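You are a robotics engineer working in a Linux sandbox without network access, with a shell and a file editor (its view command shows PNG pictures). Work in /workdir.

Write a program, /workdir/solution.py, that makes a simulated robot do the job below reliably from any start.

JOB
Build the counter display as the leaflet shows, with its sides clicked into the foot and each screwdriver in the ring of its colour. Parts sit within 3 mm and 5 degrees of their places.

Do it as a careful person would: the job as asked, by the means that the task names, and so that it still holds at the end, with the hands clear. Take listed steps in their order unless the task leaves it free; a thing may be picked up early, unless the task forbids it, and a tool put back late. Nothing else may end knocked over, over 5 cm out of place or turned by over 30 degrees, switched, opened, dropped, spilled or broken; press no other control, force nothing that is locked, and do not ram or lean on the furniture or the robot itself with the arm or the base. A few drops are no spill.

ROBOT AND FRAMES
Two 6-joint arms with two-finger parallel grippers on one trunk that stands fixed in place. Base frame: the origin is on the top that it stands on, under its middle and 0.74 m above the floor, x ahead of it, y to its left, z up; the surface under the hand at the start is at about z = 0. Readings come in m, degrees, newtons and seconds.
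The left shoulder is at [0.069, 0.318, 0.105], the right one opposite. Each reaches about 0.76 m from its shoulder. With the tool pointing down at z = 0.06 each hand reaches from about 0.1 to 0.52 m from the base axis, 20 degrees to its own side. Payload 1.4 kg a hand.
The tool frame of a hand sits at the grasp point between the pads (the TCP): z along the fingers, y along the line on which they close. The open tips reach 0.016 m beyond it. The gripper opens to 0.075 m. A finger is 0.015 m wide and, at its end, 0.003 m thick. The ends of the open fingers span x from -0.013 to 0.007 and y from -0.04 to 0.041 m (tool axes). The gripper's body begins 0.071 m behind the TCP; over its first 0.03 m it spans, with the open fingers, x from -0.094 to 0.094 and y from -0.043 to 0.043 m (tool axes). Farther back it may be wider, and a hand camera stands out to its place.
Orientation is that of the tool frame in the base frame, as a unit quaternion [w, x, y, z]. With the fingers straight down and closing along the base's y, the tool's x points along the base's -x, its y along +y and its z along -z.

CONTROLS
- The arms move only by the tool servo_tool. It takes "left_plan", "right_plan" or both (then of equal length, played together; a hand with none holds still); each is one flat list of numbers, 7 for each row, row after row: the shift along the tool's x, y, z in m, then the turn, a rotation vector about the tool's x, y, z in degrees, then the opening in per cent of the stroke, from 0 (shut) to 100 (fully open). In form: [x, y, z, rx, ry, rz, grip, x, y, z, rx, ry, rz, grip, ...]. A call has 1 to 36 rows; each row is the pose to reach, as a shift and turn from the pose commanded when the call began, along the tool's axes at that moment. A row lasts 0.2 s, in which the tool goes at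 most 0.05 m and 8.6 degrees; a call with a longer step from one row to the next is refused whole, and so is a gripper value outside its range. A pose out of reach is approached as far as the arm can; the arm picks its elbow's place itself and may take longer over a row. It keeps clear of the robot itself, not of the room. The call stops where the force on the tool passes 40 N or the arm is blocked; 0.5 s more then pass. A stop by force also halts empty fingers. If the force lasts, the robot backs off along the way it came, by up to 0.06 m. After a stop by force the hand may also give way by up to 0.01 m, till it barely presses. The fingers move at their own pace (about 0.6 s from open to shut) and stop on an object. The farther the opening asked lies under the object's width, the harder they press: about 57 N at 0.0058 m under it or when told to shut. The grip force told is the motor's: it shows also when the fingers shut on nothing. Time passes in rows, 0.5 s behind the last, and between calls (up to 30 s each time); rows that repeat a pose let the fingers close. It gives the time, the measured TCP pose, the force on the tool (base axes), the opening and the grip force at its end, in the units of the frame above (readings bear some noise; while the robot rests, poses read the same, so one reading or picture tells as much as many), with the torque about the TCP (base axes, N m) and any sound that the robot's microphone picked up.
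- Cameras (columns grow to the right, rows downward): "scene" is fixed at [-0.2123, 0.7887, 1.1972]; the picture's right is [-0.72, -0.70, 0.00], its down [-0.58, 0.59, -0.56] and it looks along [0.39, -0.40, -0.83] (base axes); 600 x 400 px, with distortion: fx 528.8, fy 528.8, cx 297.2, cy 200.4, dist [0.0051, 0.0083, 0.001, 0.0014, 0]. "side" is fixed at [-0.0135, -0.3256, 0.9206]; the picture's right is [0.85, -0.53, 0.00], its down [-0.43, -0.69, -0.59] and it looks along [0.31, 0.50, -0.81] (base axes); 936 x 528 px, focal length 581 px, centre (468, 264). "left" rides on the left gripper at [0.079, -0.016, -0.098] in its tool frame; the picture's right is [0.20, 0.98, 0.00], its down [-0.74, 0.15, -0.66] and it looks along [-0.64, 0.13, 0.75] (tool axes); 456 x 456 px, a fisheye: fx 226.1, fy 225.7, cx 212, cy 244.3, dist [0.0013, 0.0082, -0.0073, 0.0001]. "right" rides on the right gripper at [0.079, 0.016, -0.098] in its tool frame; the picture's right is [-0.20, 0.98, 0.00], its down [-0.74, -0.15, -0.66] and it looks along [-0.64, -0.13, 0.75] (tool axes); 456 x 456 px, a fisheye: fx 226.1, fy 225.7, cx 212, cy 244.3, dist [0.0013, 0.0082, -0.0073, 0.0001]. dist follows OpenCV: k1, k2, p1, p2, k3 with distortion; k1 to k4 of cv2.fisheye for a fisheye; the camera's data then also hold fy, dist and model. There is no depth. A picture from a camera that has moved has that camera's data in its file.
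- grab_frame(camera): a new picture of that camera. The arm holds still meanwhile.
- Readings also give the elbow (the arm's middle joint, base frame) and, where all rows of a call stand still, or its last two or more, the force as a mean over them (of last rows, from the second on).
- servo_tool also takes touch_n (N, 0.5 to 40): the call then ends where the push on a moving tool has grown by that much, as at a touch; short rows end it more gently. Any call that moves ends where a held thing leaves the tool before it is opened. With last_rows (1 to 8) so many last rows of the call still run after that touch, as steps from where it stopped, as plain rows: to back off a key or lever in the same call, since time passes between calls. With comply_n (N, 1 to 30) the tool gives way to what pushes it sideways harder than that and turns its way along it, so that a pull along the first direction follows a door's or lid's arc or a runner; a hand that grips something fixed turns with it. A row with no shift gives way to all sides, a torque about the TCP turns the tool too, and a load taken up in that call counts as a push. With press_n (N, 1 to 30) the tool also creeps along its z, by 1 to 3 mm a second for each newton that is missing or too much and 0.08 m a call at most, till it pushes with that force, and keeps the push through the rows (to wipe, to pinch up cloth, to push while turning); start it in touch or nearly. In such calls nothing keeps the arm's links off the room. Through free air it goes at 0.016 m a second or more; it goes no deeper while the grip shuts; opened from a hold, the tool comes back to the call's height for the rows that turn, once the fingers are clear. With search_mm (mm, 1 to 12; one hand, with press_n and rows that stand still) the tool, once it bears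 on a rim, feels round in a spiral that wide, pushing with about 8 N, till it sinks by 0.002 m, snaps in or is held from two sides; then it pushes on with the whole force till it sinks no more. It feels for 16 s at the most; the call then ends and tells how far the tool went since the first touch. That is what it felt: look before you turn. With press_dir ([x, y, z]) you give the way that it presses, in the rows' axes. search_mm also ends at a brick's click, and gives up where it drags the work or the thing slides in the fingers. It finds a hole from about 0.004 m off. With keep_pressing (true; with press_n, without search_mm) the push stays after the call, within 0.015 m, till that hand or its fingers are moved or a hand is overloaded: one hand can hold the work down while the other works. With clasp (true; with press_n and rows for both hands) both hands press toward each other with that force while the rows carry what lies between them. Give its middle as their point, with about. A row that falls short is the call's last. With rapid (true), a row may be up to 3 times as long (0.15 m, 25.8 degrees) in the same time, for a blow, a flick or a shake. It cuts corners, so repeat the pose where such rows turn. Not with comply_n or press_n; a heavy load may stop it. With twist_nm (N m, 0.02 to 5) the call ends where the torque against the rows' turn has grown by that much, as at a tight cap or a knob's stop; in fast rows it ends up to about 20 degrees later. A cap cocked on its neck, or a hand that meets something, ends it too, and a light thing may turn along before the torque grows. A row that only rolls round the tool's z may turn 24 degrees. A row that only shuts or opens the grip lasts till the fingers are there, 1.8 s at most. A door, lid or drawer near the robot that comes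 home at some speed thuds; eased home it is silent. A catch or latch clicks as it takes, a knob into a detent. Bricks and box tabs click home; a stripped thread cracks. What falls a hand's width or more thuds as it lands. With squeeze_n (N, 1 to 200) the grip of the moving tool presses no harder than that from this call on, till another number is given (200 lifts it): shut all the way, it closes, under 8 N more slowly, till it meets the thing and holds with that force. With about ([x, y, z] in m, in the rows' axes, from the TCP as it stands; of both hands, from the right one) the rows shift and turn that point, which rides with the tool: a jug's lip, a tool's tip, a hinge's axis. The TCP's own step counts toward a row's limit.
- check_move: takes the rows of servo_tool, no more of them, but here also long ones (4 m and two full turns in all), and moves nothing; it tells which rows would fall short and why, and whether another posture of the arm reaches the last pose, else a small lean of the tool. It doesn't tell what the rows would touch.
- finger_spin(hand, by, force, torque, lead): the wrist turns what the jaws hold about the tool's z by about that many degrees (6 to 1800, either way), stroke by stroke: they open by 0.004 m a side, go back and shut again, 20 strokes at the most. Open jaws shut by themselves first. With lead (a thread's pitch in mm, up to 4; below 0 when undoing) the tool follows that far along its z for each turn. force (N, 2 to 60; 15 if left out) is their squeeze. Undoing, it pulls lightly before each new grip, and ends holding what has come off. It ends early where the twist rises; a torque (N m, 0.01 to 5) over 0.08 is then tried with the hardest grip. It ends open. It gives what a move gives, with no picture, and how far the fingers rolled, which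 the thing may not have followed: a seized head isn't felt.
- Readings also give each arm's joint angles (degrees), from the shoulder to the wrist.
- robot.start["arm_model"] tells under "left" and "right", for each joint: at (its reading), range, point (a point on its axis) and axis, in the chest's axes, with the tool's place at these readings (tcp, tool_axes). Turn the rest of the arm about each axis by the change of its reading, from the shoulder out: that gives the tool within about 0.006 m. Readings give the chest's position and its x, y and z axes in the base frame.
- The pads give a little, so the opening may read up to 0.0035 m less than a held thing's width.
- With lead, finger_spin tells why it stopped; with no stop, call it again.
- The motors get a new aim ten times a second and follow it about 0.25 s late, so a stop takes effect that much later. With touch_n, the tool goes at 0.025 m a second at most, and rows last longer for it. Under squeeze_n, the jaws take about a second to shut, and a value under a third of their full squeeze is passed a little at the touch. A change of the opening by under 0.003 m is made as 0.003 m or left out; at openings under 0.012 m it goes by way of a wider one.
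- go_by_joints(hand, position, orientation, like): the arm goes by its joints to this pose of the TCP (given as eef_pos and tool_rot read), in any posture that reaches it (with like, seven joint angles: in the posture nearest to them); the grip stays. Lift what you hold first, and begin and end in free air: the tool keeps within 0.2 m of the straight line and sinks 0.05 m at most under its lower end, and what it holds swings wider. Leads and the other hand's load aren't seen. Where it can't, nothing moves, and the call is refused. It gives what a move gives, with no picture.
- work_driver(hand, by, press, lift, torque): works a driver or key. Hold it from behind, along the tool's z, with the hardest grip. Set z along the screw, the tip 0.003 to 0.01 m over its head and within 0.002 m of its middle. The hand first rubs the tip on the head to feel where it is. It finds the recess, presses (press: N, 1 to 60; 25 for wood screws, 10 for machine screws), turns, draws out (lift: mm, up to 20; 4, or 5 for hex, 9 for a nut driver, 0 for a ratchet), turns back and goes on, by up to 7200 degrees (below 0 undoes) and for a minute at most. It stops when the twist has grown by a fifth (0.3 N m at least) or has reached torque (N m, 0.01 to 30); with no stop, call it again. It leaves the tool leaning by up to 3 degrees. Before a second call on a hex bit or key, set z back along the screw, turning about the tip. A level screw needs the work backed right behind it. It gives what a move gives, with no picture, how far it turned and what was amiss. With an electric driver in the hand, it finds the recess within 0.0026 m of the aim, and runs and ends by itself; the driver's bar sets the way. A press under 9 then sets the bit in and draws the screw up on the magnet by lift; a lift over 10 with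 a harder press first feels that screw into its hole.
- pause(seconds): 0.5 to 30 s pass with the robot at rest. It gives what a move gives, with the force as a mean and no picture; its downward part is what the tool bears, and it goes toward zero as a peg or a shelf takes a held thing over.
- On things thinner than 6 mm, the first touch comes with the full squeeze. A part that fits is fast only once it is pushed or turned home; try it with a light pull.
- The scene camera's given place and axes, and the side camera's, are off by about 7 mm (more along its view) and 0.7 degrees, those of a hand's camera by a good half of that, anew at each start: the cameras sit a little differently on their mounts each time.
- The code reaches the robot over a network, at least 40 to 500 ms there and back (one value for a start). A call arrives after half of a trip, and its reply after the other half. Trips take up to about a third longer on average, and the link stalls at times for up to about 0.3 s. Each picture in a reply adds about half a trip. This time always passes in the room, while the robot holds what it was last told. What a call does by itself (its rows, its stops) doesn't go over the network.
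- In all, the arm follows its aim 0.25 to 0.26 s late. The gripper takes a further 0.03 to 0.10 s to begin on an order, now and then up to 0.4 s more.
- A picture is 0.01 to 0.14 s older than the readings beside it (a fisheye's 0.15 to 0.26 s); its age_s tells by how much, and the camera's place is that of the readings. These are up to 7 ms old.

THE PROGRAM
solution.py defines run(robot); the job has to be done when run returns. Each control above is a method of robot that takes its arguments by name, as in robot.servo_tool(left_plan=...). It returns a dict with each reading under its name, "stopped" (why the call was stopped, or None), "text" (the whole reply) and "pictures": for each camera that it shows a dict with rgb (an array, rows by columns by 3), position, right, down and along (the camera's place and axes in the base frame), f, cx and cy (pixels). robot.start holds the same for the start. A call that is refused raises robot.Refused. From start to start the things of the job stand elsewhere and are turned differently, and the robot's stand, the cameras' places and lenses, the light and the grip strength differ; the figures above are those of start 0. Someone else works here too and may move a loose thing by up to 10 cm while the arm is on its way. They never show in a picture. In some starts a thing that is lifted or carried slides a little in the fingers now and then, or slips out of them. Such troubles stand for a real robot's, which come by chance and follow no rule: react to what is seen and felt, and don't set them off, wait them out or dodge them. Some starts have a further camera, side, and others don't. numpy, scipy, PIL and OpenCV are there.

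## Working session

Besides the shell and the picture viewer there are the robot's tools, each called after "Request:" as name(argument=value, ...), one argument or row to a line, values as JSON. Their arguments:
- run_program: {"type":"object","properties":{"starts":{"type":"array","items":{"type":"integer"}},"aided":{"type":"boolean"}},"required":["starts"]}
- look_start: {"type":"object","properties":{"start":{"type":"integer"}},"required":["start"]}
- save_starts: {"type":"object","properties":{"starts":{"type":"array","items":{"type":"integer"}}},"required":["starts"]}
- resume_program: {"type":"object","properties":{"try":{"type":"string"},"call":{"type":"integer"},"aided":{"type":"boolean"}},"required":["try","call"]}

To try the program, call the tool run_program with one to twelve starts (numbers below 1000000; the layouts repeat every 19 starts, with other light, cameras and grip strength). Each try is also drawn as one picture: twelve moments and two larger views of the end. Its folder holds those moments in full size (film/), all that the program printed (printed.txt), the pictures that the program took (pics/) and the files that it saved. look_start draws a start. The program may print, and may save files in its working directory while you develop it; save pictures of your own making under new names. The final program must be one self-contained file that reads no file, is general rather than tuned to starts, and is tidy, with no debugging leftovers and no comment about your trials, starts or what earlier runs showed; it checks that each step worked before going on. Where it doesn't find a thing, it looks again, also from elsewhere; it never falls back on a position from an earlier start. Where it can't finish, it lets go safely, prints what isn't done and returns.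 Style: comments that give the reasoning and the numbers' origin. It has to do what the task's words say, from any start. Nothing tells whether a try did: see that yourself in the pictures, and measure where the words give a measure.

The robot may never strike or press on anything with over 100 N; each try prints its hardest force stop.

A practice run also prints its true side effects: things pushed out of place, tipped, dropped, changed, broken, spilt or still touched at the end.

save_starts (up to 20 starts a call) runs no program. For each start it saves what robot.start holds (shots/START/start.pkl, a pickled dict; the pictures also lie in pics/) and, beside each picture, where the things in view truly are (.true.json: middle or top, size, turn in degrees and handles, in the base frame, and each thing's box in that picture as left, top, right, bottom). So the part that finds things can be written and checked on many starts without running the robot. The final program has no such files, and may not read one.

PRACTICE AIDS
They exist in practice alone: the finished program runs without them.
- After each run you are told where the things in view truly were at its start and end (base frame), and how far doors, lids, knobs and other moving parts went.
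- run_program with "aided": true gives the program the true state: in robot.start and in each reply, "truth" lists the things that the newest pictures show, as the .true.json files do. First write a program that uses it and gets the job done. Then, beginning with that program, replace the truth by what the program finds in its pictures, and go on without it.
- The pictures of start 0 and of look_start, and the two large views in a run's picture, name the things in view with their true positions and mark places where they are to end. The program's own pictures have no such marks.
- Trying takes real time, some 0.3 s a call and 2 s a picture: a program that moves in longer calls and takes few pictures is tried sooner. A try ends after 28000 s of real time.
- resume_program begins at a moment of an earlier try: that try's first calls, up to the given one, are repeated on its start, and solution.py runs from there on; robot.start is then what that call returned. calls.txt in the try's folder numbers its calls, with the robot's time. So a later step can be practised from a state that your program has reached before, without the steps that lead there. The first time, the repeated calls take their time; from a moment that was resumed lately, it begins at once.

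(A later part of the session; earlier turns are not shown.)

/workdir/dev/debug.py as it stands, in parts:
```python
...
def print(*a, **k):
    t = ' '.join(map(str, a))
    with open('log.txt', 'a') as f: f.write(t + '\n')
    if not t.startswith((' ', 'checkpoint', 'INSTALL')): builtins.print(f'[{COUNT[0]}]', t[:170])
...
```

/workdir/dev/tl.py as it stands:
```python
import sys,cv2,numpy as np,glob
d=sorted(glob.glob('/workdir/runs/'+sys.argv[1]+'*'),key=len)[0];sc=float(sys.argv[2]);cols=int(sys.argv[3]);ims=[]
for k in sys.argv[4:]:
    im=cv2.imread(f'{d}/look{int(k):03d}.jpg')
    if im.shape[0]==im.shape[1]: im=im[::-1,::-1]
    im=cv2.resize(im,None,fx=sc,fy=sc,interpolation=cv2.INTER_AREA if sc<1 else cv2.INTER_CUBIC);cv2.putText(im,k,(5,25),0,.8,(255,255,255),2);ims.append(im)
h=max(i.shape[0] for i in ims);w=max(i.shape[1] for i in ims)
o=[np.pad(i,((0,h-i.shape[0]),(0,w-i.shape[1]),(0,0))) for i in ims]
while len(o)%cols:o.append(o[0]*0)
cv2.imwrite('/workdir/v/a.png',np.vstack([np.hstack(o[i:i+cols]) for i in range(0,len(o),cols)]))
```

```bash
cd /workdir; grep -A40 "INSTALL red driver t 7[0-6]" runs/030_start27/log.txt | cut -c1-175 | head -42; echo; grep -A44 -m1 "INSTALL blue" runs/030_start37/log.txt | cut -c1-175
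```

```text
INSTALL red driver t 710.7 call 336
 PICK red driver left at [ 7.  0. 59.] z [-0.89  0.   -0.45] x [-0.45  0.    0.89]
  look 110 left c341 t729 [-0.4 -0.1  0.3 -0.1 -0.1 -0.3] leaflet:0.44/11 three:0.42/18 foot:0.53/68 sign:0.97/23 first:0.95/71 two:0.75/16 red:0.96/62 orange:0.91/47 green:1.
     found red 1.72 [386. 627.  12.]
  look 111 left c341 t729 [ 0.   0.  -0.1  0.  -0.  -0. ] leaflet:0.44/11 three:0.37/18 foot:0.53/68 sign:0.97/23 first:0.93/71 two:0.75/16 red:0.96/62 orange:0.91/47 green:1.
  look 112 left c343 t733 [ 0.1 -0.3  0.2 -0.1  0.2  0.1] leaflet:0.38/9 foot:0.48/55 first:0.97/31 red:0.84/56 orange:0.94/47 green:0.97/40
     found red 1.55 [390. 627.  12.]
  look 113 left c343 t733 [-0.   0.1  0.1  0.1  0.   0. ] leaflet:0.38/9 foot:0.49/55 first:1.00/31 red:0.84/56 orange:0.94/47 green:0.97/40
  look 114 left c345 t736 [-0.2  0.  -0.3  0.1 -0.   0.1] leaflet:0.31/10 foot:0.66/30 first:0.69/19 red:0.53/52 orange:0.81/27 green:0.62/21
   clamp w 0.028 [-1.2  0.  -1.4  0.  -0.2  0. ]
  look 115 left c352 t744 [-0.1 -0.7  0.4  0.1 -0.2 -0.2] foot:0.54/47 leaflet:0.46/13 first:0.84/27 red:0.52/39 orange:0.88/36 green:0.86/28
     in hand w 0.028 [-1.4 -0.3 -1.6  0.2  0.4  0.1]
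checkpoint red_above call 359 time 773.0
  look 116 left c360 t773 [ 1.9  0.2 -0.9  0.2 -0.4  0.2] rest:0.97/42 leaflet:0.51/57 sign:0.89/100 second:0.69/43 three:0.78/68 two:0.99/41 yellow:0.91/23 red:0.63/40
  look 117 right c361 t773 [ 0.1  0.9  0.2 -0.2 -0.  -0.2] leaflet:0.06/18 foot:0.72/17 sign:0.75/135 first:0.77/82 second:0.92/63 three:0.80/168 two:0.97/78 yellow:0.96/62 bl
     in hand w 0.028 [-1.7 -0.4 -1.9 -0.4  0.8  0.4]
     seen [  1.2   1.7 118.3] rot [-2.2  0.5 -2.1]
new: the left arm was held up
INSTALL red driver t 779.2 call 364
checkpoint red_above call 372 time 808.0
  look 118 left c373 t808 [ 0.9 -0.  -0.5  0.1 -0.2  0.2] rest:0.97/43 leaflet:0.52/57 sign:0.89/105 second:0.70/44 three:0.83/66 two:0.92/47 yellow:0.94/23 red:0.62/42
  look 119 right c374 t808 [ 0.5  0.3 -0.1 -0.1  0.  -0.1] sign:0.86/123 first:0.75/66 second:0.98/27 three:0.88/117 two:0.99/24 yellow:0.99/59 blue:0.96/58 red:0.94/77 orange
     in hand w 0.028 [-1.7 -0.4 -1.6 -0.8  0.7  0.6]
     seen [ -2.8   4.6 117.2] rot [-2.1 -0.6 -1.8]
new: the left arm was held up
INSTALL red driver t 812.1 call 376
 LAY red driver [0.1  0.53 0.01]
  look 120 left c379 t823 [-0.  -2.8 -1.5  0.2 -0.4 -0.4] leaflet:0.16/6 foot:0.63/65 first:1.00/18 three:1.00/23 two:0.94/41 blue:1.00/31 red:0.51/43 green:0.80/17
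     in hand w 0.028 [-1.4 -0.2 -2.3 -0.7 -0.2  0.5]
     bear () [-115.8  145.2  -22. ] rot [-105.2  -37.3 -104.8] F [-0.3 -1.4  0.9]
  look 121 left c384 t831 [ 0.3 -2.3 -0.5 -0.2 -0.2 -0.3] foot:0.67/60 first:1.00/9 three:0.98/19 two:1.00/35 blue:1.00/26 red:0.77/55 orange:0.75/9 green:0.81/24
 PICK red driver left at [ 7.  0. 58.] z [-0.94  0.   -0.34] x [ 0.34 -0.   -0.94]
  look 122 left c391 t857 [ 0.8  0.1  0.5 -0.4 -0.   0. ] foot:0.92/86 rest:1.00/15 first:0.85/19 second:0.89/9 red:0.92/112 green:0.79/31
  look 123 left c394 t861 [ 1.3  0.8  0.6 -0.2  0.2  0. ] foot:0.98/68 rest:1.00/8 red:0.83/127 green:0.76/24
  look 124 left c396 t864 [ 0.6 -0.3  0.2 -0.2 -0.4 -0.2] foot:0.90/29 red:0.62/129 green:1.00/7
   clamp w 0.028 [ 0.3  0.   0.4  0.   0.2 -0. ]
  look 125 left c401 t870 [-0.1  0.3  0.2 -0.2  0.1 -0. ] foot:0.99/70 rest:1.00/12 first:0.80/11 red:0.73/109 green:0.81/33
     in hand w 0.028 [ 0.2  0.   0.7 -0.3 -0.7  1. ]
checkpoint red_above call 408 time 899.7
  look 126 left c409 t900 [-0.8  0.5  0.1  0.1  0.  -0.1] leaflet:0.00/9 sign:0.93/117 first:0.86/44 three:1.00/13 yellow:1.00/12 blue:0.92/44 red:0.79/101
  look 127 right c410 t900 [-0.1 -0.4 -0.3 -0.1  0.  -0.2] foot:0.04/19 sign:0.82/31 first:0.88/32 three:0.88/90 two:0.91/79 yellow:0.97/29 blue:0.62/68 red:0.94/86 orange:0.9

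INSTALL blue driver t 1008.3 call 462
 PICK blue driver left at [12.  3. 61.] z [-0.87 -0.2  -0.45] x [-0.44 -0.1   0.89]
  look 135 left c469 t1033 [-1.2 -2.6  0.1 -0.4 -0.   0. ] foot:0.91/12 leaflet:0.71/30 blue:0.86/61 red:0.92/70
     found blue 1.66 [407. 297.  12.]
  look 136 left c469 t1033 [-0.1 -0.4  0.1 -0.1 -0.  -0. ] foot:0.86/12 leaflet:0.71/30 blue:0.87/61 red:0.92/70
  look 137 left c472 t1037 [-0.  -0.2  0.6  0.   0.3 -0. ] leaflet:0.87/27 blue:0.80/62 red:0.93/72
     found blue 1.59 [408. 297.  12.]
  look 138 left c472 t1037 [-0.1 -0.1  0.1 -0.   0.   0. ] leaflet:0.87/27 blue:0.82/62 red:0.93/72
  look 139 left c474 t1039 [ 0.3 -0.3 -0.1  0.   0.  -0. ] leaflet:0.98/24 blue:0.65/50 red:0.81/73
   clamp w 0.027 [-0.1 -0.  -0.3 -0.   0.2  0. ]
  look 140 left c480 t1047 [-0.6 -1.1 -0.3 -0.   0.   0.1] leaflet:0.87/28 blue:0.61/41 red:0.94/76
     in hand w 0.027 [-0.1  0.2 -1.1 -0.1 -0.   0.5]
checkpoint blue_above call 486 time 1075.0
  look 141 left c487 t1075 [ 1.6 -0.5 -0.  -0.3 -0.2  0.1] foot:0.00/9 blue:0.44/40 rest:0.93/13 leaflet:0.57/53 sign:0.88/128 first:0.73/45 second:0.91/8 three:0.84/79 two:0.
     refit blue driver 0.42
  look 142 left c487 t1075 [ 0.1 -0.1  0.1 -0.  -0.   0. ] foot:0.00/9 blue:0.45/41 rest:0.93/13 leaflet:0.57/53 sign:0.88/128 first:0.73/45 second:0.91/8 three:0.84/79 two:0.
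  look 143 right c488 t1075 [-1.6  0.3  0.2  0.1 -0.   0.2] leaflet:0.30/44 foot:0.76/18 sign:0.82/69 first:0.83/32 second:0.94/59 three:0.77/102 two:0.73/41 yellow:0.60/47 bl
     in hand w 0.0262 [-0.5 -0.  -1.5  1.2  0.2  0.3]
     seen [ -2.3   0.4 117.4] rot [-1.2 -0.2  1.3]
  look 144 left c491 t1080 [ 0.7  0.4 -0.  -0.1 -0.   0.2] foot:0.00/14 rest:0.86/13 leaflet:0.56/53 sign:0.91/135 first:0.75/52 second:0.69/12 three:0.82/87 two:0.83/57 blue:
  look 145 right c492 t1080 [-0.1 -0.   0.2  0.   0.   0. ] leaflet:0.30/44 foot:0.83/18 sign:0.83/69 first:0.88/32 second:0.91/59 three:0.76/104 two:0.73/41 yellow:0.65/47 bl
     in hand w 0.0262 [-0.3 -0.  -0.8  0.4 -0.   0.7]
     seen [ -1.   -1.1 103.5] rot [-0.1 -0.6 -1.2]
     bear (0,) [ 2.9  0.7 98.3] rot [0.3 1.  0.2] F [-0.8 -2.1  2.5]
  look 146 left c497 t1088 [ 0.4 -0.7 -0.4  0.1 -0.1 -0.1] foot:0.00/16 blue:0.32/44 rest:0.91/12 leaflet:0.55/52 sign:0.89/140 first:0.82/55 second:0.69/12 three:0.90/88 two:
     refit blue driver 0.41
  look 147 left c497 t1088 [ 0.1 -0.   0.   0.  -0.  -0. ] foot:0.00/16 blue:0.30/43 rest:0.88/12 leaflet:0.55/52 sign:0.89/140 first:0.80/55 second:0.69/12 three:0.91/88 two:
  look 148 right c498 t1088 [-0.  0. -0.  0. -0.  0.] leaflet:0.30/44 foot:0.77/18 sign:0.81/69 first:0.84/32 second:0.91/59 three:0.75/105 two:0.72/41 yellow:0.65/47 blue:0.7
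     in hand w 0.0243 [ 2.3 -0.2  3.2  0.5 -2.2  1.5]
     seen [ 1.5  2.7 99.1] rot [ 0.1 -1.3  0.1]
     bear (4,) [ 1.9  1.2 97.6] rot [0.5 0.5 0.1] F [0.4 0.4 5.6]
  look 149 left c500 t1095 [-0.2 -1.2 -0.5  0.3 -0.  -0.2] blue:0.43/47 rest:0.95/12 leaflet:0.54/50 sign:0.92/139 first:0.80/53 second:0.63/11 three:0.75/106 two:0.76/53 red:
     refit blue driver 0.47
  look 150 left c500 t1095 [-0.  -0.1  0.   0.   0.  -0. ] blue:0.41/47 rest:0.95/12 leaflet:0.54/50 sign:0.92/139 first:0.82/53 second:0.63/11 three:0.75/106 two:0.77/53 red:
  look 151 right c501 t1095 [-0.  0. -0.  0. -0.  0.] leaflet:0.29/44 foot:0.76/18 sign:0.81/69 first:0.85/32 second:0.93/59 three:0.70/106 two:0.71/41 yellow:0.66/47 blue:0.8
     in hand w 0.0243 [ 2.  -0.2  3.2 -1.  -0.5  2.7]
     seen [ 8.3  4.4 99.1] rot [-0.4  2.4 -1.6]
     bear () [  2.1   2.9 107.9] rot [-0.   0.9  0.1] F [-0.4  2.1 -0.8]
  look 152 left c506 t1104 [ 0.9 -0.1  0.6 -0.2 -0.1  0. ] foot:0.00/16 blue:0.29/43 rest:0.94/11 leaflet:0.55/52 sign:0.91/136 first:0.76/51 second:0.79/10 three:0.75/100 two
     refit blue driver 0.5
  look 153 left c506 t1104 [ 0.2  0.   0.1 -0.  -0.  -0. ] foot:0.00/16 blue:0.31/43 rest:0.94/11 leaflet:0.55/52 sign:0.91/136 first:0.76/51 second:0.79/10 three:0.75/101 two
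  look 154 right c507 t1104 [-0.1 -0.   0.   0.   0.   0. ] leaflet:0.30/44 foot:0.74/18 sign:0.84/69 first:0.87/32 second:0.93/59 three:0.74/107 two:0.71/41 yellow:0.66/47 bl
     in hand w 0.0243 [ 1.8 -0.   3.1 -2.5 -0.4  4.2]
     seen [ -1.6   0.9 104.9] rot [-0.6 -0.5 -1.9]
     bear (0,) [ 3.5 -0.2 98.6] rot [0.4 1.2 0.1] F [ 0.  -0.8  0.8]
```

```bash
cd /workdir; cat > dev/t64.py <<'E'
import re,glob,sys
for f in sorted(sum([glob.glob(f'/workdir/runs/{r}*/log.txt') for r in sys.argv[1:]],[])):
    t=open(f).read()
    for blk in t.split(' PICK ')[1:]:
        h=blk.split('\n')[0]
        if 'driver' not in h: continue
        z=re.findall(r'z \[(.*?)\]',h)[0].split()
        ws=re.findall(r' w (0\.\d+) ',blk.split(' DONE')[0])
        if abs(float(z[1]))>.1 or (ws and float(min(ws))<.027): print(f.split('/')[3],h[:70],[w for i,w in enumerate(ws) if not i or w!=ws[i-1]],'pecks',blk.count('bear (0,)')+blk.count('bear (0.0'))
E
python3 dev/t64.py 020 023 024 029 030; python3 dev/tl.py 030_start27 0.7 4 116 117 118 119
```

```text
023_start1 yellow driver left at [12.  3. 58.] z [-0.92 -0.21 -0.34] x [-0.33 -0. ['0.0272', '0.0269'] pecks 0
023_start18 blue driver left at [12. -3. 58.] z [-0.92  0.21 -0.34] x [-0.33  0.08 ['0.027'] pecks 0
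023_start2 orange driver left at [10. -2. 34.] z [-0.97  0.22  0.  ] x [-0. -0. - ['0.027'] pecks 0
024_start7 yellow driver right at [12. -3. 58.] z [-0.87  0.2  -0.45] x [ 0.44 -0 ['0.0265', '0.0264'] pecks 0
024_start7 red driver right at [12. -3. 74.] z [-0.92  0.21 -0.34] x [ 0.33 -0.08 ['0.0267'] pecks 0
029_start23 blue driver left at [12. -3. 59.] z [-0.92  0.21 -0.34] x [-0.33  0.08 ['0.0269'] pecks 1
030_start11 green driver left at [14.  7. 34.] z [-0.89 -0.43 -0.17] x [ 0.16  0.0 ['0.0243'] pecks 1
030_start24 yellow driver left at [12.  3. 59.] z [-0.92 -0.21 -0.34] x [-0.33 -0. ['0.027'] pecks 1
030_start24 red driver left at [12. -3. 61.] z [-0.87  0.2  -0.45] x [-0.44  0.1   ['0.027', '0.0267'] pecks 2
030_start37 blue driver left at [12.  3. 61.] z [-0.87 -0.2  -0.45] x [-0.44 -0.1  ['0.027', '0.0262', '0.0243', '0.0239'] pecks 4
030_start37 orange driver left at [14.  7. 21.] z [-0.75 -0.37  0.54] x [0.49 0.24 ['0.0243'] pecks 0
030_start37 green driver left at [11.  3. 33.] z [-0.96 -0.22 -0.17] x [ 0.17  0.0 ['0.027', '0.0266'] pecks 1
```

View /workdir/v/a.png

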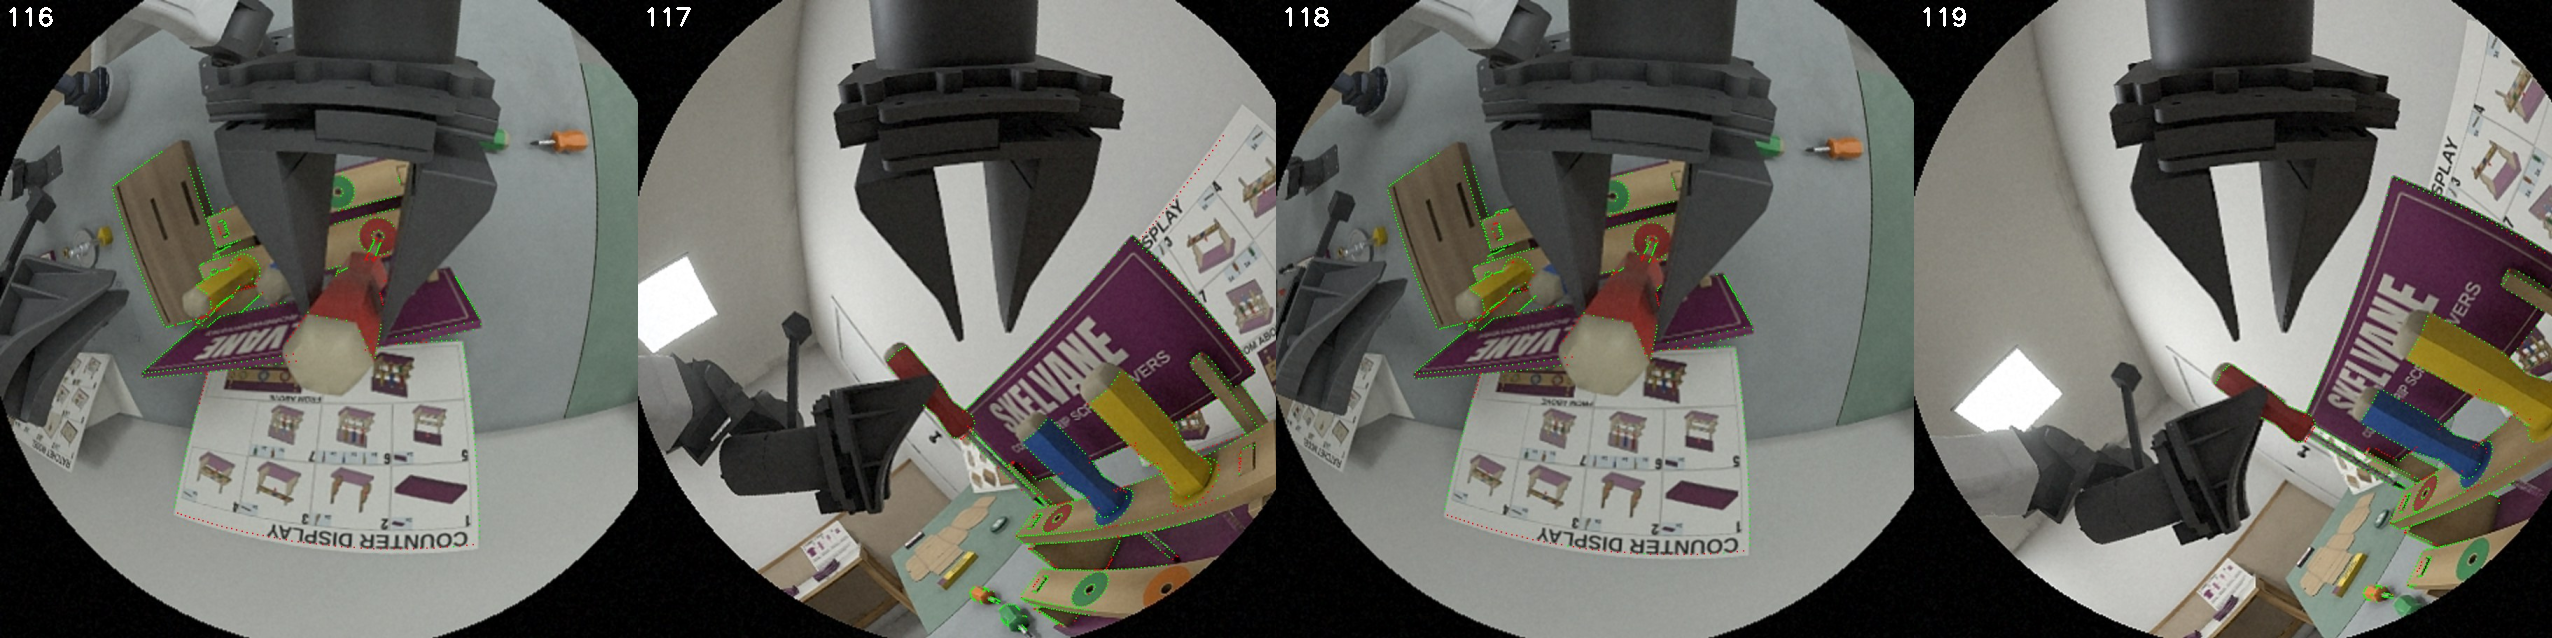

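```bash
cd /workdir; wc -l src/*.py; ls runs | tail -20
```

```text
   181 src/a_geometry.py
   269 src/b_shapes.py
   627 src/c_vision.py
   137 src/d_planner.py
   186 src/e_robot.py
   320 src/f_grasps.py
   202 src/g_handling.py
   401 src/h_job.py
  2323 total
025_start5
026_start5
027_start18
028_start11
028_start13
028_start21
028_start23
028_start24
028_start27
028_start31
028_start37
029_start23
030_start11
030_start13
030_start15
030_start21
030_start24
030_start27
030_start31
030_start37
```

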